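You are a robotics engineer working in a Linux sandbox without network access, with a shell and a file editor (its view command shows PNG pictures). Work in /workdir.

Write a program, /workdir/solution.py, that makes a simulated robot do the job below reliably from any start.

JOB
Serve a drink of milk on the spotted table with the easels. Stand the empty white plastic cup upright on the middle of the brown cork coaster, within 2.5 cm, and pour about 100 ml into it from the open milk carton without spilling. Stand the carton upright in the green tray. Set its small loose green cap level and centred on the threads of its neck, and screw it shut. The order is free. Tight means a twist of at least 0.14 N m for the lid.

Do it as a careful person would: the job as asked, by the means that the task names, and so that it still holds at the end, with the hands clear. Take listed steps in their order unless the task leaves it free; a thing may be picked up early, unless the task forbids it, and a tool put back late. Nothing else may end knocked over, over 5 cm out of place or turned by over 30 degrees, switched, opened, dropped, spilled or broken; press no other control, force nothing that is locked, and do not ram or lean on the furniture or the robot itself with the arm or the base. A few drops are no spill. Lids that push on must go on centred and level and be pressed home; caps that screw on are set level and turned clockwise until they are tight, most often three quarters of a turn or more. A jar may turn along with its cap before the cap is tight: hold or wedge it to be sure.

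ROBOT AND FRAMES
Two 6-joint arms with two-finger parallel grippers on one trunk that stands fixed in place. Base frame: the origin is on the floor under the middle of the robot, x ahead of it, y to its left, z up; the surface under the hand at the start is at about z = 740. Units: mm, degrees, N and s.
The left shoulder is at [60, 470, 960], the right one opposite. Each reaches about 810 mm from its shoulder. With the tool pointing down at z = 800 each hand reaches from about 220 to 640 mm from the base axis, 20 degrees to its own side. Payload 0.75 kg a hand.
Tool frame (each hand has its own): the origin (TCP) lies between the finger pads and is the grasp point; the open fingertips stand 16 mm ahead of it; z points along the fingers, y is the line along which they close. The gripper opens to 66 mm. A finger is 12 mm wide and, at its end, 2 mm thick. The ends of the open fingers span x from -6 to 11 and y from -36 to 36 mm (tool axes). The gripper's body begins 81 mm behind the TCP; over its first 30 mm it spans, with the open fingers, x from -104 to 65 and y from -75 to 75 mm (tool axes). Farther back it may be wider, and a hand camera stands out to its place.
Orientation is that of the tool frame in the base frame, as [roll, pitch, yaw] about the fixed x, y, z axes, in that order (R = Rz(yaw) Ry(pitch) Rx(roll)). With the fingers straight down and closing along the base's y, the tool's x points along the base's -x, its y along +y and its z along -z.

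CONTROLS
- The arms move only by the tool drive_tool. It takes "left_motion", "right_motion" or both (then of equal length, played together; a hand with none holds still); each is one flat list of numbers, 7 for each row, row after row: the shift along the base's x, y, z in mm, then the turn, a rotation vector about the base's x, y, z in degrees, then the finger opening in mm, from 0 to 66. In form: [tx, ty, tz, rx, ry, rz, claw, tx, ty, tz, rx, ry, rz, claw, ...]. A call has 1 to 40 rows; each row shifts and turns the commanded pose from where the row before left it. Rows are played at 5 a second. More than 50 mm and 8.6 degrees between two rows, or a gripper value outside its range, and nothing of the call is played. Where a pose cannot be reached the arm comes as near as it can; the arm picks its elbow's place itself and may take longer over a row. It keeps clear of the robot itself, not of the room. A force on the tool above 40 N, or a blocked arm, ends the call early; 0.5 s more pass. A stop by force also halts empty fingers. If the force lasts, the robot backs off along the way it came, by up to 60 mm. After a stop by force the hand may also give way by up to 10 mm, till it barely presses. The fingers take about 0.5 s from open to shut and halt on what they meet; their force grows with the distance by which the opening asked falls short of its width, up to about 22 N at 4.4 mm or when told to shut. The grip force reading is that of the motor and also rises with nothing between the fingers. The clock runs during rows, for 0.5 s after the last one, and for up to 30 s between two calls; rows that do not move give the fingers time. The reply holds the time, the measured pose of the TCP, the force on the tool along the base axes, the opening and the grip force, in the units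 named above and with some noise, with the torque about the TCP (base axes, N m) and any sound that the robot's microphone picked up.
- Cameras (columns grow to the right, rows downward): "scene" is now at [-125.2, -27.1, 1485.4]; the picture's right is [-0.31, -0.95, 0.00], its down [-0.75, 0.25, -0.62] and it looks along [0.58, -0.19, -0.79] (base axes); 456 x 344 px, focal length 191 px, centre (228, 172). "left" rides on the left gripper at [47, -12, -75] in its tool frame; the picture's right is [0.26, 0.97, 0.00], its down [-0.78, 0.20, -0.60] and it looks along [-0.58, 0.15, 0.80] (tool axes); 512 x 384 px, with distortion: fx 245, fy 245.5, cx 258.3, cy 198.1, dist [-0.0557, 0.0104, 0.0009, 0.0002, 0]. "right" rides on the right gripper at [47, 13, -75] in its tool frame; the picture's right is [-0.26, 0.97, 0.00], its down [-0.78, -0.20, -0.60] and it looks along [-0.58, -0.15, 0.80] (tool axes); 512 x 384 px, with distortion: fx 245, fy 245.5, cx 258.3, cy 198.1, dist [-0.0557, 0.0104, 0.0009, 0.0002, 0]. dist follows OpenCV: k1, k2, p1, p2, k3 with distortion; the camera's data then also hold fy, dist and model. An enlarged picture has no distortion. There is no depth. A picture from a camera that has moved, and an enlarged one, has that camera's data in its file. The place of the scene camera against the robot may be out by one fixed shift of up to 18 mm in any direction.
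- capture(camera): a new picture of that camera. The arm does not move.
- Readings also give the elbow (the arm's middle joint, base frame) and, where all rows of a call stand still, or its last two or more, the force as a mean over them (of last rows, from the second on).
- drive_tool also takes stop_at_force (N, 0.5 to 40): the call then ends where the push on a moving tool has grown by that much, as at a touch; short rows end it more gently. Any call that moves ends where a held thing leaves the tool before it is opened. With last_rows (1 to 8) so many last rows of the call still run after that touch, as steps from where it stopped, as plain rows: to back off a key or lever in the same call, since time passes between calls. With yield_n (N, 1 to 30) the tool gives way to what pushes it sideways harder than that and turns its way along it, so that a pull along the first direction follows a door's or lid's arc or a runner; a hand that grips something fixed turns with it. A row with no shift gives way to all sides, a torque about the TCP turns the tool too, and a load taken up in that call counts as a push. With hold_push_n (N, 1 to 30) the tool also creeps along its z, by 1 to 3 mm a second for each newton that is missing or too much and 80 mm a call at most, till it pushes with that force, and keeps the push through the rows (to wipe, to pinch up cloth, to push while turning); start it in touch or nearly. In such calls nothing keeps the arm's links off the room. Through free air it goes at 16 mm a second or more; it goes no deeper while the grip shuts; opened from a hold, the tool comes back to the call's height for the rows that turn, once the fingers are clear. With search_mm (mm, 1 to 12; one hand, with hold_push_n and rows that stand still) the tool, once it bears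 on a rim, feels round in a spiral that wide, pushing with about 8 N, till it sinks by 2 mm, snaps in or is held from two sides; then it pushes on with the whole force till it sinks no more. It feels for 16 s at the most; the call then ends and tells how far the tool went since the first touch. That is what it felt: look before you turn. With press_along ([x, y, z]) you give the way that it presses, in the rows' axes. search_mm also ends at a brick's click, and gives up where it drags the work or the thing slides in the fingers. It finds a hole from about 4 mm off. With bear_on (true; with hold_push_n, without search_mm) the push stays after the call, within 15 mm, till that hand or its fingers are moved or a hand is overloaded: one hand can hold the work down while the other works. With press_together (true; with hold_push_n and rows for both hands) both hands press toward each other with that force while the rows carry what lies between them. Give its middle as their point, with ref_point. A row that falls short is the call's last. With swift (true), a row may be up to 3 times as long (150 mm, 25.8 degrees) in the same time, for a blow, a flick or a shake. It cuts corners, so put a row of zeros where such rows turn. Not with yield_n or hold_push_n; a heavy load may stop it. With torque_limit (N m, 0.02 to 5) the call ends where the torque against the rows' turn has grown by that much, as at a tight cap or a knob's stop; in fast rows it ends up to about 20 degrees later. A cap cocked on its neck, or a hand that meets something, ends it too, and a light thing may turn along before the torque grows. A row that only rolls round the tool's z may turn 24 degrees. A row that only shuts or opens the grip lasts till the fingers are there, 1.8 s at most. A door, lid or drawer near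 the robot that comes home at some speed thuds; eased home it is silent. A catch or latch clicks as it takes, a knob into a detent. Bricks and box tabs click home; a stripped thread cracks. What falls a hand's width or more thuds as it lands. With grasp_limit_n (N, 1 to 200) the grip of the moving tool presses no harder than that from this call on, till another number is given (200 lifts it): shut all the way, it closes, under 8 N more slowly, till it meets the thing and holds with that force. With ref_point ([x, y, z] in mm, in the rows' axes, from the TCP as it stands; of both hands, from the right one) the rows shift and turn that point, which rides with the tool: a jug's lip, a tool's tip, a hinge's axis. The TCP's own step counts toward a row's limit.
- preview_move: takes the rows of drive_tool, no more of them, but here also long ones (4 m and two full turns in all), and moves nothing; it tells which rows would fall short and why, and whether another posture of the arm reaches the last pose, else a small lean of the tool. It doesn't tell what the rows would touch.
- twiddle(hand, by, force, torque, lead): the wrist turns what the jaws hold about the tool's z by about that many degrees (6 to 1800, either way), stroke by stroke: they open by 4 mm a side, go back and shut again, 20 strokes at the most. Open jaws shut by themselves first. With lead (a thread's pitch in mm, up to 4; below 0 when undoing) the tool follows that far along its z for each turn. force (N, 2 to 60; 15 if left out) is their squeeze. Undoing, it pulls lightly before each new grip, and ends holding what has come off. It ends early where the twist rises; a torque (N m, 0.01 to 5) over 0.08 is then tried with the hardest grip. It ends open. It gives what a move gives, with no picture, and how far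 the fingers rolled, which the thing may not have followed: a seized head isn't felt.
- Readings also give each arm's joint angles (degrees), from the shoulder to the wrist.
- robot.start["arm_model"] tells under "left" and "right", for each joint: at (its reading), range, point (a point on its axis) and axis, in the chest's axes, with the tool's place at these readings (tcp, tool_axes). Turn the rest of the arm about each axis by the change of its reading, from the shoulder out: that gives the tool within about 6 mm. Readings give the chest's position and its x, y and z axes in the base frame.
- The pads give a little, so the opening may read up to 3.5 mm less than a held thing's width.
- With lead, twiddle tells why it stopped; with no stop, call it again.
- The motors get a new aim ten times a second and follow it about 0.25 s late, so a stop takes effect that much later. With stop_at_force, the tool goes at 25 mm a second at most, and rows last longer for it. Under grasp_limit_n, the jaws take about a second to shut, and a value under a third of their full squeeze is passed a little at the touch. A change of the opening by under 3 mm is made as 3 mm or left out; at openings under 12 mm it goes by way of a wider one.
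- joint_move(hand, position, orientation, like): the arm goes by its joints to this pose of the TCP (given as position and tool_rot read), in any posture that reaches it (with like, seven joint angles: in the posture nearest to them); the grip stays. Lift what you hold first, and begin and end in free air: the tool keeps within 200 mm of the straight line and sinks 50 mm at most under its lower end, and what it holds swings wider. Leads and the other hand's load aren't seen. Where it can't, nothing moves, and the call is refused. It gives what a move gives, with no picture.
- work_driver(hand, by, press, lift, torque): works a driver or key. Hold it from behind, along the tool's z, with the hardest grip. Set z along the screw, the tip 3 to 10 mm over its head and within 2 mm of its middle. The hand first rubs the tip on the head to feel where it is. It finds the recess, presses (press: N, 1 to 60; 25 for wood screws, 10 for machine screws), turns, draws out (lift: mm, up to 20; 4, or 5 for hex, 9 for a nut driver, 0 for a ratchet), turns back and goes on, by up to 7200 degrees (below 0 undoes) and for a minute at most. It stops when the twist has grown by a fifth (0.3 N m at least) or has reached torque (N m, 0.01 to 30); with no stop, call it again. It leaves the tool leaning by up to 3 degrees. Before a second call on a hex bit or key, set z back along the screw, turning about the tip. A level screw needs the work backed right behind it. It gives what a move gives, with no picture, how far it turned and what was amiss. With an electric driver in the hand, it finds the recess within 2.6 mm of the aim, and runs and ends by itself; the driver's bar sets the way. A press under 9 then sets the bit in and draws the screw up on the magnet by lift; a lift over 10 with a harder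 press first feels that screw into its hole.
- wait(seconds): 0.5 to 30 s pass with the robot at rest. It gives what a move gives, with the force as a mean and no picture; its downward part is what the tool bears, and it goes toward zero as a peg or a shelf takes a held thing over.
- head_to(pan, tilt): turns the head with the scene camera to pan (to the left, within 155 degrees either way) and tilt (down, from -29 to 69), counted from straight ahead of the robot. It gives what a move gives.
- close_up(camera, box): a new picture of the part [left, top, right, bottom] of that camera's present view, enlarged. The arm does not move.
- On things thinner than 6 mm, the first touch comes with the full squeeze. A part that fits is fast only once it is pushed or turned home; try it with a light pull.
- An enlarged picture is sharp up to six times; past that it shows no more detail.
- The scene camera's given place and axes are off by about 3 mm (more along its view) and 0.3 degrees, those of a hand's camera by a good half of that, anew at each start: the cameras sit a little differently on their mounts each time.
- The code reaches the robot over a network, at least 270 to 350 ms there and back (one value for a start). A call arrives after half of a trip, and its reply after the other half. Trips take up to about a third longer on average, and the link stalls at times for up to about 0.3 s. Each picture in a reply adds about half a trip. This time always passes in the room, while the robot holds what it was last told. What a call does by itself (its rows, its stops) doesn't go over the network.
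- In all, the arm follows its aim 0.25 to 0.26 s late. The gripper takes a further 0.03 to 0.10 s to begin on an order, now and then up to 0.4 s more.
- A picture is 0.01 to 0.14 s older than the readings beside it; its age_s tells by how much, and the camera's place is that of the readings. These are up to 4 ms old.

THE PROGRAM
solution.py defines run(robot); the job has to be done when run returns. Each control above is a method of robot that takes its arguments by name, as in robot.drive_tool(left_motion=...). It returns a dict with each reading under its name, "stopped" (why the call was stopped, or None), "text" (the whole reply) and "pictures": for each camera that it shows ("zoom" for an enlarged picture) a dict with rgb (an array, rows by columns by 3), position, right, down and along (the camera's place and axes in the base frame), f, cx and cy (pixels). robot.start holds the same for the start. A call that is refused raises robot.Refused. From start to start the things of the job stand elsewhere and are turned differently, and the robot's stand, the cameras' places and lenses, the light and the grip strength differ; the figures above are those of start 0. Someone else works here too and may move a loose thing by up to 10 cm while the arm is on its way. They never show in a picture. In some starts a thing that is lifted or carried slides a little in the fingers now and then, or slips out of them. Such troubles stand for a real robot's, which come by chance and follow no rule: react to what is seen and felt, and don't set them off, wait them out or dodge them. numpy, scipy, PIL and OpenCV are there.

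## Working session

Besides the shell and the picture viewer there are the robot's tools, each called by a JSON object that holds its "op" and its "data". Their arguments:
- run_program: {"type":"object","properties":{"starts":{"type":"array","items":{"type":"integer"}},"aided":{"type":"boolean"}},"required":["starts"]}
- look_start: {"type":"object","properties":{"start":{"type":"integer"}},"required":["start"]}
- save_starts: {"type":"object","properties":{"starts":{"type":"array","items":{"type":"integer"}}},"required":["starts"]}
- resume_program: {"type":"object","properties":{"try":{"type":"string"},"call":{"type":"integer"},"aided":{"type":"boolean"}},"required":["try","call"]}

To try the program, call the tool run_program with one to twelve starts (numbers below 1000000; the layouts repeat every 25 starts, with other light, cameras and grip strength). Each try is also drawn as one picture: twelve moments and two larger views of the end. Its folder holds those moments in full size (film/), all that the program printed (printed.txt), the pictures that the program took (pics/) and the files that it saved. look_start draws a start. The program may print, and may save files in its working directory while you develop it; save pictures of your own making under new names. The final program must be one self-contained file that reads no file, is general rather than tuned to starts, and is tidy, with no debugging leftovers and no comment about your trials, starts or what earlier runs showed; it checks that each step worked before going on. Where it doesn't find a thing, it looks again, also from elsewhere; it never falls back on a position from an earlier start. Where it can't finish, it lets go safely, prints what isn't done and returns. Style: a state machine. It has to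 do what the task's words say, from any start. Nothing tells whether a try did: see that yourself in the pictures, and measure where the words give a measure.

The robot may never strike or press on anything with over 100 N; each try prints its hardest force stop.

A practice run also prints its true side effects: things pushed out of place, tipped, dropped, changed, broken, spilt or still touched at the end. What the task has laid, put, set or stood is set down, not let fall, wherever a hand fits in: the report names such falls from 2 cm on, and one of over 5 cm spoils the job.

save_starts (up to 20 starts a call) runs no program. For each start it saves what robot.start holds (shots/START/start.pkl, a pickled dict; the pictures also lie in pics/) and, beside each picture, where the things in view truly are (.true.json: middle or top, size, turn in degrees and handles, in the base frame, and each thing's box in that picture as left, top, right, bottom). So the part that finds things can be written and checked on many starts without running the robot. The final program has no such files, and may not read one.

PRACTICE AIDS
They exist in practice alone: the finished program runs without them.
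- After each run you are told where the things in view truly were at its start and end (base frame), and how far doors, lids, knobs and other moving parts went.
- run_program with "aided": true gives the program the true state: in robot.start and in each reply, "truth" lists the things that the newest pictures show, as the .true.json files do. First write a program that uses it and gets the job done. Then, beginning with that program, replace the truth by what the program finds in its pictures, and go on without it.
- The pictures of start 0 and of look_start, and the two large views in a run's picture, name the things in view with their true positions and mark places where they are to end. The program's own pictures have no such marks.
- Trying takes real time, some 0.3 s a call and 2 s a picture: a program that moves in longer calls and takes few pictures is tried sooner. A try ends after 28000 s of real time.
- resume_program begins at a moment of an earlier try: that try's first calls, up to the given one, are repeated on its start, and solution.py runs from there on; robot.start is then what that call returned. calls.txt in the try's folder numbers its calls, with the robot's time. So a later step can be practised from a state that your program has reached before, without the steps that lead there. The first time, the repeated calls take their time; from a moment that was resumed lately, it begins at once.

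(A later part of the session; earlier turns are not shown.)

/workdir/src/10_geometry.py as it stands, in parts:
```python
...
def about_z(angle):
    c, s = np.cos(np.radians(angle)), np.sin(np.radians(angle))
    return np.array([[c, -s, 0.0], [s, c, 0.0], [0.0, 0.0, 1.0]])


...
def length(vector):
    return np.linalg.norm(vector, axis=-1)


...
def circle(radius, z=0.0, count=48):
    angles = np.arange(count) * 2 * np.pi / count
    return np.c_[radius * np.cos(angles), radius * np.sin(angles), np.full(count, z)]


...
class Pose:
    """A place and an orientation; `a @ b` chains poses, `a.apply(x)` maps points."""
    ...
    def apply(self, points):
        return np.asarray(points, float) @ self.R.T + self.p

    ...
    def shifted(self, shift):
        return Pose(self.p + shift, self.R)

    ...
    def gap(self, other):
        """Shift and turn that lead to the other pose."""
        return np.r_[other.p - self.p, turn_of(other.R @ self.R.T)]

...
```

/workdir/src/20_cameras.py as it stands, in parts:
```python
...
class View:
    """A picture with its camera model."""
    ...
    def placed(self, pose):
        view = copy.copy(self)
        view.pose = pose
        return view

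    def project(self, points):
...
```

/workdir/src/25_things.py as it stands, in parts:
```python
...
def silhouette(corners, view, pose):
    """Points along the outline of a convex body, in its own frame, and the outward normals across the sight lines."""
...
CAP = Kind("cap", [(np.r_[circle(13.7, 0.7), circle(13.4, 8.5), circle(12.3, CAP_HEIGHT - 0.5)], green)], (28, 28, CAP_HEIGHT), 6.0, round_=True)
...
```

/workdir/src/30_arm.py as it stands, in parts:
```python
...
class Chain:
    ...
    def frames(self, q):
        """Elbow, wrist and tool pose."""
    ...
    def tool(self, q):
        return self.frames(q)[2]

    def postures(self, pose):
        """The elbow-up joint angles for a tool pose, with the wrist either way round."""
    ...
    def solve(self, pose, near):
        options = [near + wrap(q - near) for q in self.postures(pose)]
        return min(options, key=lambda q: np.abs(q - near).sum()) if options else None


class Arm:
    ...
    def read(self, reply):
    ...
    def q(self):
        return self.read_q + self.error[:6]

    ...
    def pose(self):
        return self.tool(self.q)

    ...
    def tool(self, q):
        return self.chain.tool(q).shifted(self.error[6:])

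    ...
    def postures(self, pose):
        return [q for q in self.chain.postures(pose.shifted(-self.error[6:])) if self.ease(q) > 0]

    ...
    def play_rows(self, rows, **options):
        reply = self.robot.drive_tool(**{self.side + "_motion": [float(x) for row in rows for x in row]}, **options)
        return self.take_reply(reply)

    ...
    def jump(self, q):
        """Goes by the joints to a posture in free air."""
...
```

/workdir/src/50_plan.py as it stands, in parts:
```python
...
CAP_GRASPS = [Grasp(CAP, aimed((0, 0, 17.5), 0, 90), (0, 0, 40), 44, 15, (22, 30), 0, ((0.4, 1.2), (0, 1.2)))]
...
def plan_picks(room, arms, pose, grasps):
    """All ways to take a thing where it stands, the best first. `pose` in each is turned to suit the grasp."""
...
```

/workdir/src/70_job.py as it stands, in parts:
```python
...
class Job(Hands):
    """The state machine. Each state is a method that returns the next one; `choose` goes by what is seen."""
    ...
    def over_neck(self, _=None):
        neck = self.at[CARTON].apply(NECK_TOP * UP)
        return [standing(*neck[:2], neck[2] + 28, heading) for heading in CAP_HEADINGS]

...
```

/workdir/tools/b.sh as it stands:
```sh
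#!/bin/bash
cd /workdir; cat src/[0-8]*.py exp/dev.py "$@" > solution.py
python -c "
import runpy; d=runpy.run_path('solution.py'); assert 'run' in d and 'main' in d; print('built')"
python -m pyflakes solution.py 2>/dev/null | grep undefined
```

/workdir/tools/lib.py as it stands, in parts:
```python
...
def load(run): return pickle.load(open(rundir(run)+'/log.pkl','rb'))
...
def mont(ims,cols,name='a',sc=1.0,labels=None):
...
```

```bash
cd /workdir && python3 tools/s.py 024 | grep -v TROUBLE | cut -c1-250; grep -h "^pour" runs/02[0-4]*/printed.txt; cat tools/pl.py; cat tools/truth.py | head -20
```

```text
## 024_start1 lTOP[0] rRIM[4] rSIDE[1] rSIDE[1]
   [43 81]    TRUTH MOVED plastic cup [508.0, -62.0, 782.0] -> [510.0, -65.0, 784.0] -21.0 3
   [50 99]    TRUTH MOVED plastic cup [403.0, -139.0, 788.0] -> [400.0, -142.0, 786.0] -24.0 0
   [50 99]    TRUTH MOVED cork coaster back [402.0, -137.0, 742.0] -> [399.0, -141.0, 742.0] -123.0 0
   [68 138]    TRUTH MOVED long life milk carton [371.0, 140.0, 845.0] -> [375.0, 151.0, 846.0] -126.0 0
   [162 259]    TRUTH MOVED long life milk carton [430.0, 156.0, 850.0] -> [429.0, 157.0, 845.0] -127.0 0
   pour 
   cap [] 0 turned 0 
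## 024_start12 lTOP[6]
   pour 
   cap [] 0 turned 0 
## 024_start15 lTOP[7]
   pour 
   cap [] 0 turned 0 
## 024_start2 lTOP[4] rRIM[0] rSIDE[1]
   pour 96:4 96:18 97:30 98:49 97:56 98:59 99:69 98:79 99:84 98:85 100:80 100:98 84:93 86:93
   cap [] 0 turned 0 
## 024_start3 
   pour 
   cap [] 0 turned 0 
## 024_start8 rTOP[5] rRIM[0] rSIDE[1]
   [47 95]    TRUTH MOVED plastic cup [598.0, -187.0, 782.0] -> [597.0, -183.0, 785.0] 115.0 6
   pour 97:28 96:38 96:43 98:51 99:67 98:78 98:85 98:85 98:86 99:91 99:94 99:101 86:94 85:94
   cap [] 0 turned 0 
pour h175 s60 m25 milk 90
pour: stopped in row 8 (right hand): the force on the tool passed its limit at 40 N (the readings are from after the stop); the commanded pose is now the measured one
pour: stopped in row 9 (right hand): the force on the tool passed its limit at 40 N (the readings are from after the stop); the commanded pose is now the measured one
pour h190 s60 m25 milk 93
pour: stopped in row 9 (right hand): the force on the tool passed its limit at 40 N (the readings are from after the stop); the commanded pose is now the measured one
pour h190 s90 m25 milk 94
exec(open('/workdir/tools/lib.py').read())
sys.path.insert(0,'/workdir/tools'); from truth import truth,start
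NAMES=dict(carton='long life milk carton',cup='plastic cup',coaster='cork coaster back',tray='finished work tray',cap='lid')
class Rb: pass
L0=load('015'); SC=View([p for p in pics(L0) if p[2]=='scene'][1][3])
def setup(s):
    r=Rb(); r.start=start(s); T=truth(s); L,R=Arm(r,'left'),Arm(r,'right'); room=Room(np.zeros(3)); at={}
    for k in (CARTON,CUP,TRAY,COASTER,CAP):
        t=T[NAMES[k.name]]; at[k]=standing(*t['centre'][:2],740,t['yaw']); room.put(k,at[k])
    d=at[CAP].p[:2]-[300,170]; room.put_easel(0,455+d[0],-60+d[1],420+d[1]); room.put_easel(1,425+d[0],-810+d[1],-330+d[1])
    return L,R,room,at
def ds(p): return f'{p.arm.side[0]} g{[G.index(p.grasp) for G in (TOP_GRASPS,SIDE_GRASPS,RIM_GRASPS,CAP_GRASPS) if p.grasp in G][0]} y{p.pose.yaw:.0f} m{p.merit:.0f}'
if __name__=='__main__':
  for s in map(int,sys.argv[1:]) if len(sys.argv)>1 else range(25):
    L,R,room,at=setup(s); t0=time.time(); cup=at[COASTER].at_height(744); after=room.changed(CUP,cup)
    mv=plan_staging(room,[R,L],at,cup,SC); t1=time.time(); txt=''
    for i in range(2):
        if not mv: break
        at[CARTON]=mv[2]; room=room.changed(CARTON,mv[2]); sv=plan_serving(room.changed(CUP,cup),R,[mv[2]],cup,SC)
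        txt+=f' stage {mv[0]:.0f} {ds(mv[1])} -> {(mv[2].p-at[TRAY].p)[:2].round()} serve {sv and (round(sv[0]),ds(sv[1]))}'
        if sv and sv[0]>FAIR: break
        mv=plan_staging(room,[R,L],at,cup,SC)
    m=plan_move(room,plan_picks(room,[R,L],at[CUP],RIM_GRASPS),lambda p:[standing(*cup.p,p.yaw+a) for a in (0,-40,40)])
    print(s,txt,'cup',m and (round(m[0]),ds(m[1])),round(t1-t0),round(time.time()-t1),flush=True)
import json,pickle,sys
def truth(s):
    T={}
    for c in ['scene','left','right']:
        for t in json.load(open(f'/workdir/shots/{s}/pics/000_{c}.true.json'))['things']:
            T.setdefault(t['name'],t)
    return T
def start(s): return pickle.load(open(f'/workdir/shots/{s}/start.pkl','rb'))
if __name__=='__main__':
  for s in range(25):
    T=truth(s); d=start(s)
    print('--',s,'L',d['left_position'],'R',d['right_position'],'head',d['head pan, tilt'],'chest',d['chest position'])
    for n,t in T.items():
        if n in('finished tray',): continue
        print('   ',n,t.get('centre'),t.get('size'),t.get('yaw'),t.get('foot_top_z'))
```

```bash
cd /workdir && python3 - <<'EOF'
import json,glob,numpy as np
for s in range(25):
    T={}
    for f in glob.glob(f'shots/{s}/**/*.true.json',recursive=True):
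        d=json.load(open(f)); d=d if isinstance(d,list) else d.get('things',d)
        for t in d: T[t['name']]=t
    if s==0: print(list(T), T['pencil sketch'])
    g=lambda n:(T[n].get('centre') or T[n].get('middle'))[:2] if n in T else [np.nan]*2
    c=np.array(g('long life milk carton')); tr=np.array(g('finished work tray')); cu=np.array(g('plastic cup')); co=np.array(g('cork coaster back'))
    R=np.array([60,-470]);L=np.array([60,470]); n=np.linalg.norm
    y=T['long life milk carton']['yaw']; hd=np.degrees(np.arctan2(*(c-R)[::-1]))
    print(s,'carton',c,f'yaw {y%180:.0f} rel {(y-hd+90)%180-90:.0f} DR {n(c-R):.0f} DL {n(c-L):.0f} | tray',tr,f'DR {n(tr-R):.0f} | cup',cu,f'{n(cu-R):.0f} | coaster',co,f'{n(co-R):.0f}')
EOF
```

```text
['plastic cup', 'cork coaster back', 'long life milk carton', 'finished tray', 'finished work tray', 'lid', 'near table easel board', 'flower painting', 'coloured pencil', 'pencil sketch', 'blank canvas', 'far table easel board'] {'name': 'pencil sketch', 'centre': [405.0, -225.0, 740.0], 'corners': [[414.0, -407.0, 741.0], [579.0, -277.0, 740.0], [396.0, -43.0, 740.0], [231.0, -173.0, 740.0]], 'top_z': 741.0, 'own_corners': [[396.0, -43.0, 740.0], [231.0, -173.0, 740.0], [414.0, -407.0, 741.0], [579.0, -277.0, 740.0]], 'lies_open': 1.0, 'box': [-11, -5, 197, 144]}
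0 carton [ 414. -154.] yaw 52 rel 10 DR 475 DL 717 | tray [340.  40.] DR 582 | cup [ 535. -242.] 527 | coaster [ 247. -226.] 307
1 carton [326. -18.] yaw 55 rel -5 DR 524 DL 556 | tray [390. 140.] DR 694 | cup [508. -62.] 606 | coaster [ 399. -140.] 473
2 carton [323. -52.] yaw 166 rel -72 DR 494 DL 585 | tray [340.  90.] DR 626 | cup [ 406. -167.] 460 | coaster [ 261. -182.] 351
3 carton [ 296. -140.] yaw 135 rel 81 DR 406 DL 654 | tray [336.  45.] DR 584 | cup [ 519. -115.] 580 | coaster [ 404. -236.] 416
4 carton [384.  17.] yaw 65 rel 9 DR 585 DL 557 | tray [390. 190.] DR 738 | cup [ 526. -126.] 579 | coaster [ 415. -107.] 508
5 carton [ 324. -129.] yaw 4 rel -48 DR 431 DL 655 | tray [290.  40.] DR 559 | cup [ 478. -186.] 505 | coaster [ 253. -240.] 300
6 carton [ 272. -140.] yaw 117 rel 60 DR 392 DL 646 | tray [340.  40.] DR 582 | cup [ 469. -230.] 474 | coaster [ 360. -270.] 361
7 carton [ 301. -107.] yaw 36 rel -20 DR 436 DL 625 | tray [340.  40.] DR 582 | cup [ 435. -205.] 459 | coaster [ 316. -247.] 340
8 carton [431. -77.] yaw 46 rel -1 DR 540 DL 661 | tray [440.  90.] DR 677 | cup [ 598. -187.] 608 | coaster [ 377. -200.] 416
9 carton [355. -45.] yaw 57 rel 2 DR 517 DL 594 | tray [440. 140.] DR 719 | cup [ 598. -145.] 629 | coaster [ 446. -158.] 496
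10 carton [323. -31.] yaw 99 rel 40 DR 512 DL 566 | tray [340. 140.] DR 671 | cup [537. -93.] 608 | coaster [ 388. -150.] 458
11 carton [ 303. -174.] yaw 8 rel -43 DR 383 DL 688 | tray [390.  40.] DR 607 | cup [ 542. -144.] 582 | coaster [ 410. -270.] 403
12 carton [508.  23.] yaw 82 rel 34 DR 666 DL 633 | tray [440. 190.] DR 762 | cup [ 596. -101.] 651 | coaster [428. -88.] 530
13 carton [ 487. -122.] yaw 107 rel 68 DR 551 DL 730 | tray [340.  40.] DR 582 | cup [ 573. -285.] 545 | coaster [ 316. -196.] 375
14 carton [246. -93.] yaw 107 rel 43 DR 420 DL 593 | tray [290.  90.] DR 605 | cup [369. -89.] 491 | coaster [ 310. -220.] 354
15 carton [574. -33.] yaw 142 rel -78 DR 675 DL 719 | tray [508. 149.] DR 764 | cup [ 620. -177.] 632 | coaster [ 515. -148.] 557
16 carton [439.  49.] yaw 23 rel -31 DR 643 DL 566 | tray [440. 190.] DR 762 | cup [ 560. -124.] 608 | coaster [409. -72.] 529
17 carton [405. -24.] yaw 11 rel -41 DR 564 DL 603 | tray [340. 140.] DR 671 | cup [ 513. -115.] 576 | coaster [ 352. -135.] 444
18 carton [435. -70.] yaw 18 rel -29 DR 548 DL 657 | tray [340.  90.] DR 626 | cup [ 518. -189.] 537 | coaster [ 297. -186.] 370
19 carton [342. -70.] yaw 100 rel 45 DR 489 DL 609 | tray [390.  90.] DR 650 | cup [ 569. -134.] 610 | coaster [ 395. -209.] 425
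20 carton [ 394. -112.] yaw 140 rel -87 DR 490 DL 671 | tray [340.  40.] DR 582 | cup [ 511. -161.] 547 | coaster [ 444. -270.] 433
21 carton [ 310. -151.] yaw 9 rel -43 DR 405 DL 669 | tray [340.  40.] DR 582 | cup [ 523. -204.] 534 | coaster [ 299. -258.] 319
22 carton [ 266. -157.] yaw 117 rel 60 DR 375 DL 660 | tray [340.  40.] DR 582 | cup [ 525. -258.] 511 | coaster [ 419. -217.] 439
23 carton [515. -13.] yaw 12 rel -33 DR 645 DL 664 | tray [390. 140.] DR 694 | cup [ 548. -175.] 570 | coaster [ 354. -143.] 440
24 carton [349. -96.] yaw 107 rel 55 DR 473 DL 636 | tray [290.  90.] DR 605 | cup [ 469. -243.] 468 | coaster [ 320. -200.] 375
```

```bash
cd /workdir && cat > exp/e14.py <<'EOF'
def jac(ch,q):
    t=ch.tool(q); return np.array([t.gap(ch.tool(q+.01*np.eye(6)[i]))/.01*np.r_[[180/np.pi/1000]*3,1,1,1] for i in range(6)]).T
def grav(ch,q):
    e,w,t=ch.frames(q); o=about_z(ch.sense*q[0])[:,0]
    return 9.81*(0.70*(e-ch.shoulder)@o/306+0.426*(w-e)@o/300+0.11*(t.p-w)@o/200)
def main(robot):
  job=robot.job=Job(robot)
  for arm in job.arms: arm.jump(np.array([-20.,-33,116,0,96,0]))
  for arm in job.arms:
    ch=arm.chain
    arm.jump(np.array([82.,-33,116,0,70,0])); arm.jump(np.array([82.,10,100,0,-20,0])); arm.jump(np.array([82.,41,66,0,-27,0]))
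    aim=ch.solve(arm.command,arm.read_q); out=[]
    def step(d,rows=1):
        nonlocal aim
        R=[]
        for k in range(rows):
            aim=aim+np.array(d,float)/rows; p=ch.tool(aim); R.append([*arm.command.gap(p),66]); arm.command=p
        stop=''
        try: arm.play_rows(R+[[0]*6+[66]]*2)
        except Stopped:
            aim=arm.read_q.copy(); stop='STOP'
        r=robot.last; F=np.array(r[arm.side+'_ft_force']); M=np.array(r[arm.side+'_ft_torque']); q=arm.read_q
        T=jac(ch,q).T@np.r_[F,M+np.cross(-.2*ch.tool(q).R[:,2],F)]
        return f'q {q[1]:.1f} {q[2]:.0f} G {grav(ch,q):.2f} T {T[1]:.1f} {T[2]:.1f} F {length(F):.0f} {stop}'
    print(arm.side)
    for i in range(6):
        a=step([0,10,-4,0,-6,0],6); q=arm.read_q[1]; b=step([0,-6,-.8,0,6.8,0],6)
        print(' ',a,'| up',f'{q-arm.read_q[1]:.1f}',b)
    for i in range(3): print('  in',step([0,-2,6,0,-4,0],5))
    arm.jump(np.array([82.,45,85,0,-40,0])); arm.jump(np.array([82.,-33,116,0,70,0])); arm.jump(np.array([-20.,-33,116,0,96,0]))
EOF
tools/b.sh exp/e14.py
```

```text
built
```

{"op": "run_program", "data": {"starts": [8,15,0], "aided": true}}

```text
start 8: the program ran to its end; ended at 107 s after 44 calls; force stops 0; side effects: none; picture: runs/028_start8/film.png
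truly, at the start (base frame, mm): plastic cup middle [598.0, -187.0, 782.0], turned 105.0 degrees; cork coaster back middle [377.0, -200.0, 742.0], turned -166.0 degrees; long life milk carton middle [431.0, -77.0, 842.0], turned -134.0 degrees; finished tray top [440.0, 90.0, 744.0], turned -90.0 degrees; finished work tray middle [440.0, 90.0, 752.0], turned -90.0 degrees; lid middle [400.0, 220.0, 745.0], turned 180.0 degrees; paint palette middle [450.0, -900.0, 745.0], turned -168.0 degrees; pencil sketch middle [465.0, -635.0, 740.0], its own corners [[565.0, -535.0, 740.0], [355.0, -546.0, 740.0], [365.0, -736.0, 740.0], [575.0, -725.0, 740.0]], 100% lying open; blank canvas middle [653.0, -532.0, 952.0], turned -90.0 degrees
truly, at the end (base frame, mm): plastic cup middle [598.0, -187.0, 782.0], turned 105.0 degrees; cork coaster back middle [377.0, -200.0, 742.0], turned -166.0 degrees; long life milk carton middle [431.0, -77.0, 842.0], turned -134.0 degrees; finished tray top [440.0, 90.0, 744.0], turned -90.0 degrees; pencil sketch middle [465.0, -635.0, 740.0], its own corners [[565.0, -535.0, 740.0], [355.0, -546.0, 740.0], [365.0, -736.0, 740.0], [575.0, -725.0, 740.0]], 100% lying open; blank canvas middle [653.0, -532.0, 952.0], turned -90.0 degrees; coloured pencil middle [378.0, -299.0, 744.0], turned -160.0 degrees; far table easel board middle [643.0, -522.0, 909.0], turned to 56.2 degrees (shut 20.0, open 80.0)
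truly, parts that move: far table easel board turns from 20 (shut) to 80 (open) degrees: 56.2 at the start, 56.2 to 56.2 on the way, 56.2 at the end
right
  q 49.3 63 G 10.91 T -2.3 1.7 F 21  | up 3.0 q 46.2 62 G 10.83 T 4.7 2.2 F 9 
  q 53.5 57 G 11.17 T -2.4 1.7 F 24  | up 3.5 q 50.0 57 G 11.08 T 4.0 2.0 F 8 
  q 57.6 52 G 11.39 T -2.8 0.7 F 19  | up 3.8 q 53.8 52 G 11.31 T 4.2 -0.0 F 20 
  q 61.8 47 G 11.57 T -2.4 1.5 F 27  | up 3.5 q 58.3 47 G 11.53 T 5.0 2.2 F 9 
  q 65.4 43 G 11.70 T -2.8 1.1 F 29  | up 2.9 q 62.5 42 G 11.71 T 4.7 1.7 F 11 
  q 69.5 38 G 11.82 T -2.9 0.8 F 31  | up 2.7 q 66.8 37 G 11.84 T 5.0 2.3 F 9 
  in q 64.5 43 G 11.71 T 4.7 -0.5 F 38 
  in q 62.2 49 G 11.55 T 4.8 -0.8 F 35 
  in q 60.4 55 G 11.37 T 4.9 -0.8 F 32 
left
  q 49.2 63 G 10.91 T -2.5 1.9 F 22  | up 3.6 q 45.6 62 G 10.80 T 4.1 2.0 F 8 
  q 53.8 57 G 11.19 T -1.5 2.3 F 24  | up 3.6 q 50.1 56 G 11.10 T 4.0 2.0 F 8 
  q 57.4 53 G 11.38 T -2.4 1.6 F 24  | up 3.4 q 54.0 52 G 11.32 T 4.4 2.1 F 8 
  q 61.3 48 G 11.55 T -2.2 1.7 F 27  | up 3.5 q 57.9 47 G 11.51 T 4.4 1.7 F 9 
  q 65.1 44 G 11.69 T -2.7 1.1 F 26  | up 2.7 q 62.4 42 G 11.70 T 4.5 2.3 F 9 
  q 69.5 38 G 11.82 T -2.9 0.9 F 31  | up 2.9 q 66.6 37 G 11.84 T 4.2 2.1 F 8 
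  in q 64.3 42 G 11.72 T 4.2 -0.7 F 37 
  in q 62.1 48 G 11.56 T 4.4 -0.9 F 35 
  in q 60.0 55 G 11.37 T 4.1 -1.2 F 31 
calls 44 t 106.6 cpu 1

start 15: the program ran to its end; ended at 108 s after 44 calls; force stops 0; side effects: none; picture: runs/028_start15/film.png
truly, at the start (base frame, mm): plastic cup middle [620.0, -177.0, 782.0], turned 68.0 degrees; cork coaster back middle [515.0, -148.0, 742.0], turned 164.0 degrees; long life milk carton middle [574.0, -33.0, 842.0], turned 142.0 degrees; finished tray top [508.0, 149.0, 744.0], turned 88.0 degrees; finished work tray middle [508.0, 149.0, 752.0], turned 88.0 degrees; lid middle [450.0, 270.0, 745.0], turned -180.0 degrees; paint palette middle [500.0, -850.0, 745.0], turned -168.0 degrees; pencil sketch middle [515.0, -585.0, 740.0], its own corners [[615.0, -485.0, 740.0], [405.0, -496.0, 740.0], [415.0, -685.0, 740.0], [625.0, -674.0, 740.0]], 100% lying open; flower painting middle [689.0, 328.0, 885.0], turned -90.0 degrees; near table easel board middle [723.0, 278.0, 909.0], turned to 56.2 degrees (shut 20.0, open 80.0)
truly, at the end (base frame, mm): plastic cup middle [620.0, -177.0, 782.0], turned 68.0 degrees; cork coaster back middle [515.0, -148.0, 742.0], turned 164.0 degrees; long life milk carton middle [574.0, -33.0, 842.0], turned 142.0 degrees; finished tray top [508.0, 149.0, 744.0], turned 88.0 degrees; pencil sketch middle [515.0, -585.0, 740.0], its own corners [[615.0, -485.0, 740.0], [405.0, -496.0, 740.0], [415.0, -685.0, 740.0], [625.0, -674.0, 740.0]], 100% lying open
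truly, parts that move: near table easel board turns from 20 (shut) to 80 (open) degrees: 56.2 at the start, 56.2 to 56.2 on the way, 56.2 at the end
right
  q 49.9 62 G 10.95 T -2.1 2.1 F 23  | up 4.0 q 45.9 62 G 10.81 T 4.6 0.8 F 13 
  q 53.5 57 G 11.17 T -1.7 2.2 F 24  | up 3.8 q 49.7 57 G 11.07 T 3.9 -0.0 F 17 
  q 57.4 53 G 11.38 T -2.0 1.2 F 19  | up 2.7 q 54.7 51 G 11.36 T 3.8 2.3 F 9 
  q 61.3 48 G 11.54 T -2.0 1.3 F 22  | up 3.5 q 57.8 47 G 11.51 T 4.9 1.8 F 10 
  q 65.9 42 G 11.72 T -2.5 1.4 F 31  | up 3.6 q 62.4 42 G 11.70 T 4.4 2.4 F 10 
  q 69.5 38 G 11.81 T -2.2 1.3 F 31  | up 3.4 q 66.0 37 G 11.82 T 4.5 1.3 F 14 
  in q 64.1 42 G 11.71 T 4.2 -0.8 F 38 
  in q 62.0 49 G 11.55 T 4.4 -0.8 F 33 
  in q 59.8 55 G 11.35 T 4.3 -1.2 F 32 
left
  q 49.4 62 G 10.92 T -2.9 1.6 F 23  | up 3.6 q 45.8 61 G 10.81 T 4.1 0.9 F 11 
  q 52.7 59 G 11.11 T -2.6 1.5 F 23  | up 2.6 q 50.1 56 G 11.09 T 4.4 1.9 F 9 
  q 57.5 53 G 11.38 T -2.1 1.7 F 24  | up 3.3 q 54.2 52 G 11.32 T 5.1 1.5 F 13 
  q 61.6 47 G 11.57 T -2.7 0.7 F 21  | up 2.9 q 58.7 46 G 11.55 T 4.5 1.9 F 9 
  q 65.9 42 G 11.72 T -2.4 1.1 F 26  | up 3.6 q 62.4 42 G 11.70 T 4.6 1.1 F 15 
  q 69.4 39 G 11.80 T -2.2 1.1 F 28  | up 3.6 q 65.8 38 G 11.82 T 4.9 0.6 F 26 
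  in q 64.3 43 G 11.71 T 4.6 -0.3 F 34 
  in q 62.3 49 G 11.55 T 5.0 -0.6 F 35 
  in q 60.5 54 G 11.38 T 5.4 -0.6 F 32 
calls 44 t 107.5 cpu 1

start 0: the program ran to its end; ended at 105 s after 44 calls; force stops 3, the hardest at 40 N; side effects: none; picture: runs/028_start0/film.png
truly, at the start (base frame, mm): plastic cup middle [535.0, -242.0, 782.0], turned 17.0 degrees; cork coaster back middle [247.0, -226.0, 742.0], turned 144.0 degrees; long life milk carton middle [414.0, -154.0, 842.0], turned 52.0 degrees; finished tray top [340.0, 40.0, 744.0], turned -90.0 degrees; finished work tray middle [340.0, 40.0, 752.0], turned -90.0 degrees; lid middle [300.0, 170.0, 745.0], turned -180.0 degrees; near table easel board middle [573.0, 178.0, 909.0], turned to 56.2 degrees (shut 20.0, open 80.0); flower painting middle [539.0, 228.0, 885.0], turned -90.0 degrees; coloured pencil middle [278.0, -349.0, 744.0], turned -160.0 degrees; pencil sketch middle [405.0, -225.0, 740.0], its own corners [[396.0, -43.0, 740.0], [231.0, -173.0, 740.0], [414.0, -407.0, 741.0], [579.0, -277.0, 740.0]], 100% lying open; blank canvas middle [554.0, -582.0, 952.0], turned -90.0 degrees; far table easel board middle [543.0, -572.0, 909.0], turned to 56.2 degrees (shut 20.0, open 80.0)
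truly, at the end (base frame, mm): plastic cup middle [535.0, -242.0, 782.0], turned 17.0 degrees; cork coaster back middle [247.0, -226.0, 742.0], turned 144.0 degrees; long life milk carton middle [414.0, -154.0, 842.0], turned 52.0 degrees; finished tray top [340.0, 40.0, 744.0], turned -90.0 degrees; blank canvas middle [554.0, -582.0, 952.0], turned -90.0 degrees; far table easel board middle [543.0, -572.0, 909.0], turned to 56.2 degrees (shut 20.0, open 80.0); coloured pencil middle [278.0, -349.0, 744.0], turned -160.0 degrees; pencil sketch middle [365.0, -685.0, 740.0], its own corners [[465.0, -585.0, 740.0], [255.0, -596.0, 740.0], [265.0, -785.0, 740.0], [475.0, -774.0, 740.0]], 100% lying open; far table easel stay middle [561.0, -572.0, 800.0], turned to 0.2 degrees (shut -45.0, open 60.0)
truly, parts that move: near table easel board turns from 20 (shut) to 80 (open) degrees: 56.2 at the start, 56.2 to 56.2 on the way, 56.2 at the end; far table easel board turns from 20 (shut) to 80 (open) degrees: 56.2 at the start, 56.2 to 56.2 on the way, 56.2 at the end; far table easel stay turns from -45 (shut) to 60 (open) degrees: 0.2 at the start, 0.2 to 0.2 on the way, 0.2 at the end
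right
  q 49.0 63 G 10.89 T -2.3 2.1 F 23  | up 3.2 q 45.9 62 G 10.81 T 4.3 2.3 F 9 
  q 53.2 58 G 11.15 T -2.2 2.0 F 25  | up 3.1 q 50.1 57 G 11.09 T 4.2 2.2 F 8 
  q 57.5 53 G 11.38 T -2.4 1.8 F 26  | up 3.4 q 54.1 52 G 11.32 T 4.8 2.4 F 9 
  q 61.3 48 G 11.54 T -3.0 1.2 F 27  | up 3.4 q 57.9 48 G 11.51 T 4.2 1.8 F 8 
  q 65.3 43 G 11.69 T -2.7 1.4 F 30  | up 3.4 q 61.9 43 G 11.68 T 4.7 1.8 F 10 
  q 69.2 39 G 11.80 T -2.6 1.1 F 31  | up 2.8 q 66.4 37 G 11.83 T 4.9 2.5 F 10 
  in q 65.8 38 G 11.81 T -0.3 1.6 F 27 STOP
  in q 65.6 44 G 11.70 T 4.7 -0.7 F 38 
  in q 63.4 50 G 11.52 T 4.7 -0.8 F 34 
left
  q 49.2 63 G 10.91 T -2.3 2.2 F 24  | up 3.3 q 45.9 61 G 10.82 T 4.6 1.4 F 11 
  q 53.0 58 G 11.14 T -2.4 2.3 F 27  | up 3.3 q 49.7 57 G 11.06 T 4.5 1.9 F 9 
  q 57.5 53 G 11.38 T -2.5 2.0 F 29  | up 3.5 q 54.0 52 G 11.31 T 4.0 2.5 F 10 
  q 61.6 48 G 11.56 T -2.0 2.1 F 30  | up 3.8 q 57.7 47 G 11.50 T 4.4 1.4 F 10 
  q 65.3 43 G 11.70 T -3.0 1.4 F 33  | up 3.2 q 62.1 42 G 11.69 T 3.9 1.8 F 7 
  q 69.6 38 G 11.82 T -2.5 1.3 F 33  | up 3.3 q 66.3 37 G 11.83 T 4.0 2.1 F 9 
  in q 65.5 38 G 11.80 T -1.7 1.2 F 32 STOP
  in q 65.5 44 G 11.69 T 4.3 -0.9 F 39 
  in q 65.0 45 G 11.65 T -1.2 1.8 F 28 STOP
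calls 44 t 104.8 cpu 1
```

```bash
cd /workdir && cat > tools/cp.py <<'EOF'
exec(open('/workdir/tools/lib.py').read())
def cpload(path):
    class U(pickle.Unpickler):
        def persistent_load(s,k): return None if k=='ROBOT' else eval(k)
        def find_class(s,m,n): return globals()[n] if n in globals() and not m.startswith(('numpy','scipy')) else super().find_class(m,n)
    return U(open(path,'rb')).load()[2]
EOF
cat > /tmp/a.py <<'EOF'
exec(open('/workdir/tools/cp.py').read())
j=cpload('/workdir/runs/024_start8/cp_165_take_cap.pkl')
print({k.name:(p.p,round(p.yaw)) for k,p in j.at.items()}, j.right.q, j.left.chain.low, j.left.chain.high)
picks=plan_picks(j.room,[j.left],j.at[CAP],CAP_GRASPS); print([(round(p.merit),round(p.pose.yaw),p.at) for p in picks[:3]])
arm=j.left
for g in j.over_neck():
    print(g.p, arm.chain.postures((g@CAP_GRASPS[0].before).shifted(-arm.error[6:]))[:1], arm.chain.postures((g@CAP_GRASPS[0].tool).shifted(-arm.error[6:]))[:1])
EOF
python3 /tmp/a.py; for s in 1 2 3; do echo "#### $s"; grep -v "go \|sight\|TILT\|grip\|jump\|relax" runs/024_start$s/debug.txt | cut -c1-170 | tail -$((s==3?22:32)); done
```

```text
{'tray': (array([446.18,  99.26, 740.  ]), 0), 'coaster': (array([ 379.39, -190.1 ,  740.  ]), 16), 'cap': (array([403.42, 228.83, 740.  ]), 0), 'cup': (array([ 379.77, -189.17,  744.  ]), 81), 'carton': (array([445.  ,  71.62, 744.  ]), 14)} [ 67.53  54.62  71.28  83.1  -50.34 -57.7 ] [-175. -104.    2. -175. -105. -175.] [175.  70. 178. 175. 126. 175.]
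[(25, 80, array([ 35.68,  33.91, 102.74,   0.  ,  43.35, 115.59])), (25, 100, array([ 35.68,  33.91, 102.74,   0.  ,  43.35, 135.59])), (23, -100, array([ 35.68,  33.91, 102.74,   0.  ,  43.35, -64.41]))]
[445.    71.62 975.5 ] [] [array([ 46.37,  52.41,  18.68,   0.  , 108.91,  61.37])]
[445.    71.62 975.5 ] [] [array([ 46.37,  52.41,  18.68,   0.  , 108.91,  36.37])]
[445.    71.62 975.5 ] [] [array([ 46.37,  52.41,  18.68,   0.  , 108.91,  86.37])]
#### 1
[160 257]   fit CAP confirm sh 0.71 d [-0.   0.  -0.  -0.   0.  -0.1] mid [349.4 281.3 745.5] 0 0 true ([350.0, 270.0, 745.0], -180.0, 0)
[162 259]    TRUTH MOVED long life milk carton [430.0, 156.0, 850.0] -> [429.0, 157.0, 845.0] -127.0 0
[163 264] == survey cpu 26
[166 276]   fit CARTON confirm sh 0.36 d [-2.7  2.3 -0.   0.   0.   7.6] mid [417.9 156.4 845.7] 53 0 true ([429.0, 157.0, 845.0], -127.0, 0)
[168 276]   search carton (array([432.2, 171.1, 740. ]), np.float64(0.97))
[169 276]   fit CARTON confirm sh 0.96 d [-4.1 -1.5 -0.   0.   0.   0.4] mid [428.2 169.6 845.7] 53 0 true ([429.0, 157.0, 845.0], -127.0, 0)
[170 276]   fit CUP confirm sh 0.36 d [ 2.  -3.3  0.   0.   0.   0.5] mid [317.2 186.4 785.5] 0 0 true ([400.0, -142.0, 786.0], -24.0, 0)
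[172 276]   search cup (array([ 402.4, -131.4,  740. ]), np.float64(0.74))
[173 276]   fit CUP confirm sh 0.76 d [ 0.2 -0.3  0.  -0.   0.   0.3] mid [ 402.6 -131.7  781.5] 1 0 true ([400.0, -142.0, 786.0], -24.0, 0)
[174 276]   fit TRAY confirm sh 0.58 d [ 0.1  1.3 -0.  -0.   0.   0.2] mid [392.8 153.1 752.5] 0 0 true ([390.0, 140.0, 752.0], -90.0, 0)
[175 276]   fit COASTER confirm sh 0.10 d [-2.7  3.3 -0.  -0.   0.  -0. ] mid [570.2 281.1 742. ] 0 0 true ([399.0, -141.0, 742.0], -123.0, 0)
[177 276]   search coaster (array([ 399.8, -129.2,  740. ]), np.float64(0.66))
[178 276]   fit COASTER confirm sh 0.89 d [-0.5 -0.6 -0.  -0.   0.   0.2] mid [ 399.3 -129.8  742. ] 57 0 true ([399.0, -141.0, 742.0], -123.0, 0)
[179 276]   fit CAP confirm sh 0.64 d [ 0.1  0.  -0.  -0.   0.  -0.1] mid [349.5 281.4 745.5] 0 0 true ([350.0, 270.0, 745.0], -180.0, 0)
[181 276]   search cap (array([348.9, 281.3, 740. ]), np.float64(0.78))
[182 276]   fit CAP confirm sh 0.66 d [ 0.6  0.1 -0.  -0.   0.  -0.1] mid [349.5 281.4 745.5] 0 0 true ([350.0, 270.0, 745.0], -180.0, 0)
[182 276] == take_carton cpu 29
[182 276]   pick right SIDE_GRASPS[1] yaw 53 merit 15 [ 61.9  57.6  66.9  27.7 -19.3 -23.7]
[188 306]   fit CARTON_BODY aim sh 0.83 d [ 1.4  0.9  2.3  0.   0.  -0.7] mid [429.6 170.5 848. ] 52 0 true ([429.0, 157.0, 845.0], -127.0, 0)
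[196 319]   fit CARTON_BODY aim sh 0.87 d [ 0.4  0.2  0.3  0.   0.  -0.6] mid [430.  170.7 848.3] 51 0 true ([429.0, 157.0, 845.0], -127.0, 0)
[198 323]   fit CARTON_BODY aim sh 0.79 d [-0.2  0.1  1.1  0.   0.   0.2] mid [429.8 170.8 849.4] 52 0 true ([429.0, 157.0, 845.0], -127.0, 0)
[200 328] == pour cpu 40
[200 328]   carry merit 13 [array([424.8, 166.7, 911.7]), array([463.9,  24.1, 914.6]), array([ 503. , -118.5,  917.6])]
[201 334]    STOP stopped in row 9 (right hand): the force on the tool passed its limit at 40 N (the readings are from after the stop); the commanded pose is now the meas
[201 334] !! TROUBLE stopped in row 9 (right hand): the force on the tool passed its limit at 40 N (the readings are from after the stop); the commanded pose is now the m
[201 334] == recover cpu 43
[203 336] == survey cpu 43
[204 336]   fit CUP confirm sh 0.39 d [-3.1  0.7  0.   0.   0.  -0.1] mid [ 399.5 -131.   785.5] 1 0 true ([400.0, -142.0, 786.0], -24.0, 0)
[206 336]   search cup (array([295.6, 160.4, 740. ]), np.float64(0.43))
[207 336]   fit CUP confirm sh 0.31 d [4.1 0.  0.  0.  0.  0.5] mid [299.7 160.4 785.5] 0 0 true ([400.0, -142.0, 786.0], -24.0, 0)
[209 342]   search cup (array([316.2, 183.5, 740. ]), np.float64(0.47))
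[209 342]   fit CUP confirm sh 0.48 d [ 0.1 -0.  -0.  -0.  -0.   0.6] mid [316.3 183.4 785.5] 0 0 true ([400.0, -142.0, 786.0], -24.0, 0)
#### 2
[133 241]   fit CARTON follow_load sh 0.47 d [ 4.1 -1.5  5.5 -0.9  2.4  0.3] mid [ 361.4 -179.7  890.2] 97 96 true ([357.0, -164.0, 911.0], 94.0, 99)
[135 244]   fit CARTON follow_load sh 0.60 d [-1.5  0.6  2.1 -0.3 -0.2 -0. ] mid [ 355.1 -176.2  901.9] 95 100 true ([355.0, -163.0, 910.0], 94.0, 100)
[135 244]   fit CARTON follow_load sh 0.55 d [ 0.8 -0.6  3.6  0.1  0.2  0.1] mid [ 357.3 -177.4  898. ] 95 99 true ([355.0, -163.0, 910.0], 94.0, 100)
[135 244]   fit CARTON follow_load sh 0.50 d [ 2.8 -1.4  4.  -0.   1.   0.2] mid [ 359.1 -178.3  893.8] 95 98 true ([355.0, -163.0, 910.0], 94.0, 100)
[135 244]   fit CARTON follow_load sh 0.03 d [-1.2 -1.6 -0.2  0.2 -0.2  1.1] mid [ 355.7 -180.1  879.5] 96 100 true ([355.0, -163.0, 910.0], 94.0, 100)
[137 246]   fit CARTON follow_load sh 0.58 d [-0.8 -0.2  1.2  0.3 -0.1 -0. ] mid [ 359.3 -177.2  905.3] 94 100 true ([360.0, -165.0, 913.0], 93.0, 101)
[137 246]   fit CARTON follow_load sh 0.58 d [ 1.1 -0.6  3.2  0.3  0.3  0.1] mid [ 361.  -177.9  902.1] 95 100 true ([360.0, -165.0, 913.0], 93.0, 101)
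[137 246]   fit CARTON follow_load sh 0.53 d [ 2.6 -1.3  4.1 -0.1  1.2  0.1] mid [ 362.3 -178.7  898.7] 95 99 true ([360.0, -165.0, 913.0], 93.0, 101)
[137 246]   fit CARTON follow_load sh 0.51 d [ 7.  -2.6  6.6  1.7  1.2  0.6] mid [ 366.9 -180.3  892.5] 95 99 true ([360.0, -165.0, 913.0], 93.0, 101)
[139 250]   fit CARTON follow_load sh 0.59 d [ 0.7  0.9  1.3  0.9  0.7 -0.2] mid [ 360.7 -176.8  883.1] 103 85 true ([362.0, -165.0, 891.0], 102.0, 86)
[139 250]   fit CARTON follow_load sh 0.61 d [ 2.6  0.5  2.7  1.2  1.2 -0.1] mid [ 362.7 -177.5  879.2] 103 84 true ([362.0, -165.0, 891.0], 102.0, 86)
[139 250]   fit CARTON follow_load sh 0.61 d [4.4 0.3 4.  1.7 1.8 0.1] mid [ 364.7 -178.1  875.3] 103 84 true ([362.0, -165.0, 891.0], 102.0, 86)
[139 250]   fit CARTON follow_load sh 0.02 d [ 1.  -0.5  0.9 -0.1  0.8  0.5] mid [ 361.2 -179.3  863. ] 104 84 true ([362.0, -165.0, 891.0], 102.0, 86)
[142 257]   fit CARTON follow_load sh 0.63 d [-0.4  0.4  0.1  0.3 -0.1  0.1] mid [ 360.8 -175.7  880.5] 102 86 true ([360.0, -163.0, 892.0], 101.0, 87)
[142 257]   fit CARTON follow_load sh 0.63 d [1.6 0.  1.6 0.7 0.3 0.3] mid [ 362.9 -176.5  876.6] 103 86 true ([360.0, -163.0, 892.0], 101.0, 87)
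[142 257]   fit CARTON follow_load sh 0.61 d [ 3.5 -0.1  3.   1.2  0.9  0.5] mid [ 364.9 -177.1  872.7] 103 85 true ([360.0, -163.0, 892.0], 101.0, 87)
[142 257]   fit CARTON follow_load sh 0.03 d [-0.3 -1.   0.2  0.   0.1  0.8] mid [ 361.1 -178.2  860.9] 103 86 true ([360.0, -163.0, 892.0], 101.0, 87)
[143 262] == stand_carton cpu 20
[144 262]   fit TRAY confirm sh 0.74 d [-0.4  0.   0.   0.   0.   0.1] mid [333.9  78.9 752.5] 0 0 true ([340.0, 90.0, 752.0], -90.0, 0)
[144 262]   carry merit 16 [array([ 346.9, -181.9,  898.2]), array([349.9, -69.1, 896. ]), array([352.9,  43.6, 893.8])]
[148 278]   fit CARTON follow_load sh 0.97 d [ 0.8 -4.6  3.2  1.   0.3  1.8] mid [359.4  43.9 886.4] 1 1 true ([360.0, 52.0, 891.0], 1.0, 2)
[149 278]   fit TRAY confirm sh 0.41 d [-0.3  0.  -0.  -0.   0.  -0. ] mid [333.6  79.  752.5] 0 0 true ([340.0, 90.0, 752.0], -90.0, 0)
[151 278]   search tray (array([302.1,  58.9, 740. ]), np.float64(0.07))
[152 278]   fit TRAY confirm sh 0.26 d [ 0.   0.1  0.  -0.   0.  -0. ] mid [302.1  59.  752.5] 90 0 true ([340.0, 90.0, 752.0], -90.0, 0)
[152 278] !! TROUBLE the tray is not where it was
[152 278] == recover cpu 21
[154 283] == survey cpu 21
[155 283]   fit CUP confirm sh 0.34 d [-0.2  0.1 -0.  -0.   0.  -0.4] mid [ 252.1 -196.   785.5] 137 0 true ([257.0, -185.0, 786.0], -28.0, 0)
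[157 283]   search cup (array([ 485.6, -349.8,  740. ]), np.float64(0.37))
[158 283]   fit CUP confirm sh 0.30 d [-2.4 -1.6  0.   0.   0.   0.8] mid [ 483.1 -351.4  781.5] 1 0 true ([257.0, -185.0, 786.0], -28.0, 0)
[160 289]   search cup (array([494., 328., 740.]), np.float64(0.42))
[160 289]   fit CUP confirm sh 0.41 d [ 0.  -0.  -0.   0.   0.  -0.2] mid [494.  328.  781.5] -1 0 true ([257.0, -185.0, 786.0], -28.0, 0)
#### 3
[0 0] == begin cpu 1
[6 7]   search carton (array([ 293.2, -131.2,  740. ]), np.float64(0.94))
[7 7]   fit CARTON confirm sh 0.97 d [ 0. -0. -0. -0.  0. -0.] mid [ 293.2 -131.2  841.7] 135 0 true ([296.0, -140.0, 842.0], -45.0, 0)
[7 7]   search cup (array([ 517.8, -106.4,  740. ]), np.float64(0.68))
[8 7]   fit CUP confirm sh 0.91 d [ 0.  -0.1  0.  -0.   0.  -1.5] mid [ 517.8 -106.5  781.5] 0 0 true ([519.0, -115.0, 782.0], 115.0, 0)
[8 7]   search tray (array([331.7,  53.7, 740. ]), np.float64(0.74))
[9 7]   fit TRAY confirm sh 0.73 d [ 0.5  0.1 -0.  -0.   0.  -0. ] mid [332.2  53.7 752.5] -3 0 true ([336.0, 45.0, 752.0], 87.0, 0)
[9 7]   search coaster (array([ 402.2, -226.9,  740. ]), np.float64(0.56))
[10 7]   fit COASTER confirm sh 0.60 d [-0.1 -0.5 -0.   0.   0.   0.2] mid [ 402.1 -227.4  742. ] 78 0 true ([404.0, -236.0, 742.0], 168.0, 0)
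[10 7]   search cap (array([345.8, 178.3, 740. ]), np.float64(0.38))
[11 7]   fit CAP confirm sh 0.52 d [ 1.2 -0.3 -0.   0.   0.   0.1] mid [347.  178.  745.5] 0 0 true ([350.0, 170.0, 745.0], 180.0, 0)
[11 7]   easel [   0.  476. -520. -310.]
[11 7]   easel [  1. 506. -56. 444.]
[11 7]   easel [  2. 674. 384. 518.]
[13 16]   search cap (array([348.6, 180.9, 740. ]), np.float64(0.45))
[13 16]   fit CAP confirm sh 0.45 d [-0. -0. -0. -0. -0.  0.] mid [348.5 180.9 745.5] 0 0 true ([350.0, 170.0, 745.0], 180.0, 0)
```

```bash
cd /workdir && cat > tools/v1.py <<'EOF'
# v1.py RUN KIND n1 n2 ... : draw fits at those calls
exec(open('/workdir/tools/lib.py').read())
def fits(run):
    L=pickle.load(open(f'/workdir/runs/{run}/log.pkl','rb')); out=[]; last=[]
    for e in L[1:]:
        if e[0]!='cmd':
            for c,p in e[3].get('pictures',{}).items(): last.append(p)
        elif e[1]=='fit':
            n,c,p0,R0,p1,R1,vs,sh,hid=e[3]
            out.append(dict(kind=e[2],n=n,caller=c,start=Pose(p0,R0),end=Pose(p1,R1),views=[View(p).placed(Pose(*v)) for p,v in zip(last[-len(vs):],vs)],share=sh,hiders=hid,run=run))
    return out
def draw(f,size=380,pose=None,view=0):
    v=f['views'][view]; sh=eval(f['kind']); pose=pose or f['end']
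    px=np.concatenate([v.project(pose.apply(silhouette(c,v,pose)[0])) for c,_ in sh.parts])
    mid=(px.min(0)+px.max(0))/2; half=max((px.max(0)-px.min(0)).max()*0.7,20); k=size/2/half
    M=np.array([[k,0,size/2-k*mid[0]],[0,k,size/2-k*mid[1]]]); im=cv2.warpAffine(v.rgb,M,(size,size),flags=cv2.INTER_CUBIC)
    for p in px@M[:,:2].T+M[:,2]: cv2.circle(im,tuple(np.round(p).astype(int)),1,(255,0,255),-1)
    return im
if __name__=='__main__':
    F=[]
    for a in sys.argv[1:]:
        run,kind,ns=a.split(':'); F+=[f for f in fits(run) if f['kind']==kind and (not ns or str(f['n']) in ns.split(','))]
    mont([draw(f) for f in F],4,labels=[f"{f['run'][9:]} {f['n']} {f['share']:.2f}" for f in F])
EOF
grep -n "fit CUP\|fit COASTER" runs/024_start1/debug.txt | cut -c1-130 | head -30; python3 tools/v1.py 024_start3:CAP: 024_start15:CAP:11 024_start1:CAP:179 023_start0:CAP:11 024_start2:TRAY:149 024_start2:CUP:155 024_start1:CUP:204,170
```

```text
9:[8 7]   fit CUP confirm sh 0.92 d [-0.2 -0.1  0.  -0.  -0.  -0.6] mid [508.5 -50.5 781.5] -2 0 true ([508.0, -62.0, 782.0], -14.
13:[10 7]   fit COASTER confirm sh 0.96 d [-0.3 -0.6 -0.   0.   0.  -0.3] mid [ 398.3 -128.2  742. ] 57 0 true ([399.0, -140.0, 74
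41:[32 61]   fit CUP confirm sh 0.91 d [-0.1  0.   0.  -0.  -0.  -1.6] mid [508.5 -50.5 781.5] -3 0 true ([508.0, -62.0, 782.0], -
43:[34 61]   fit COASTER confirm sh 0.91 d [-0.  -0.3 -0.   0.   0.   0.1] mid [ 398.3 -128.5  742. ] 57 0 true ([399.0, -140.0, 7
49:[39 74]   fit CUP aim sh 0.68 d [-0.9  0.4  0.   0.   0.   0. ] mid [507.6 -50.1 781.5] -23 0 true ([508.0, -62.0, 782.0], -14.
52:[41 77]   fit CUP aim sh 0.64 d [-0.3  0.1  0.   0.   0.   0. ] mid [507.2 -50.  781.5] -23 0 true ([508.0, -62.0, 782.0], -14.
70:[54 111]   fit CUP confirm sh 0.90 d [-1.9 -6.9  0.  -0.   0.  -1.5] mid [ 399.7 -130.9  785.5] -25 0 true ([400.0, -142.0, 786
72:[56 111]   fit COASTER confirm sh 0.91 d [ 1.  -1.3 -0.  -0.   0.   0.1] mid [ 399.3 -129.8  742. ] 57 0 true ([399.0, -141.0, 
94:[74 150]   fit CUP confirm sh 0.77 d [ 0.1 -0.1  0.  -0.   0.  -1.4] mid [ 399.8 -131.   785.5] -26 0 true ([400.0, -142.0, 786
96:[76 150]   fit COASTER confirm sh 0.42 d [-1.1  0.  -0.   0.   0.  -0.6] mid [ 398.2 -129.8  742. ] 57 0 true ([399.0, -141.0, 
98:[79 150]   fit COASTER confirm sh 0.36 d [ 1.5 -0.2  0.   0.   0.   1.1] mid [583.5  95.7 742. ] 2 0 true ([399.0, -141.0, 742.
109:[88 161]   fit CUP confirm sh 0.71 d [ 3.  -0.8  0.   0.  -0.  -0.4] mid [ 402.8 -131.8  781.5] -26 0 true ([400.0, -142.0, 78
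111:[90 161]   fit COASTER confirm sh 0.36 d [ 0.1 -0.   0.   0.  -0.  -0. ] mid [583.6  95.7 742. ] 2 0 true ([399.0, -141.0, 742
113:[93 161]   fit COASTER confirm sh 0.28 d [ 0.7  0.8  0.  -0.   0.   2.8] mid [ 552.1 -272.   742. ] -1 0 true ([399.0, -141.0,
116:[95 168]   fit COASTER confirm sh 0.39 d [ 0.   0.1 -0.  -0.   0.  -0. ] mid [572.1 393.6 742. ] 0 0 true ([399.0, -141.0, 742
127:[105 180]   fit CUP confirm sh 0.71 d [-0.1 -0.1  0.  -0.  -0.  -0.1] mid [ 402.8 -131.8  781.5] -27 0 true ([400.0, -142.0, 7
129:[107 180]   fit COASTER confirm sh 0.05 d [-6.4  0.3 -0.   0.   0.  -4.3] mid [565.7 394.  742. ] -5 0 true ([399.0, -141.0, 7
131:[110 180]   fit COASTER confirm sh 0.29 d [ 1.7  0.1  0.  -0.   0.  -1.1] mid [ 552.8 -272.5  742. ] -9 0 true ([399.0, -141.0
134:[112 187]   fit COASTER confirm sh 0.36 d [ 0.   0.1  0.   0.  -0.  -0. ] mid [572.2 394.7 742. ] 0 0 true ([399.0, -141.0, 74
143:[119 198]   fit CUP confirm sh 0.70 d [-0.   0.   0.   0.  -0.  -0.3] mid [ 402.8 -131.8  781.5] -27 0 true ([400.0, -142.0, 7
145:[121 198]   fit COASTER confirm sh 0.06 d [-7.1 -0.8 -0.   0.   0.  -2.1] mid [565.  393.9 742. ] -2 0 true ([399.0, -141.0, 7
147:[124 198]   fit COASTER confirm sh 0.28 d [ 1.8  0.1  0.  -0.   0.  -1. ] mid [ 552.8 -272.4  742. ] -9 0 true ([399.0, -141.0
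150:[126 205]   fit COASTER confirm sh 0.37 d [ 0.   0.1 -0.  -0.   0.  -0.1] mid [572.1 393.8 742. ] -1 0 true ([399.0, -141.0, 7
173:[145 235]   fit CUP confirm sh 0.48 d [ 0.5  0.1  0.  -0.   0.   0.4] mid [ 403.2 -131.7  781.5] -26 0 true ([400.0, -142.0, 7
175:[148 235]   fit CUP confirm sh 0.37 d [ 0.3 -0.  -0.   0.  -0.  -0.4] mid [ 530.7 -271.3  781.5] 2 0 true ([400.0, -142.0, 786
178:[150 241]   fit CUP confirm sh 0.52 d [-0.1 -0.3  0.  -0.   0.  -0.8] mid [315.2 189.7 785.5] -1 0 true ([400.0, -142.0, 786.0
180:[153 246]   fit COASTER confirm sh 0.08 d [-8.1 -0.6 -0.   0.   0.  -0.4] mid [564.1 393.1 742. ] -1 0 true ([399.0, -141.0, 7
182:[156 246]   fit COASTER confirm sh 0.28 d [ 1.9  0.1  0.  -0.   0.  -1.2] mid [ 552.6 -272.5  742. ] -9 0 true ([399.0, -141.0
185:[158 252]   fit COASTER confirm sh 0.42 d [ 0. -0.  0.  0. -0.  0.] mid [572.9 277.8 742. ] 0 0 true ([399.0, -141.0, 742.0], 
196:[170 276]   fit CUP confirm sh 0.36 d [ 2.  -3.3  0.   0.   0.   0.5] mid [317.2 186.4 785.5] 0 0 true ([400.0, -142.0, 786.0]
```

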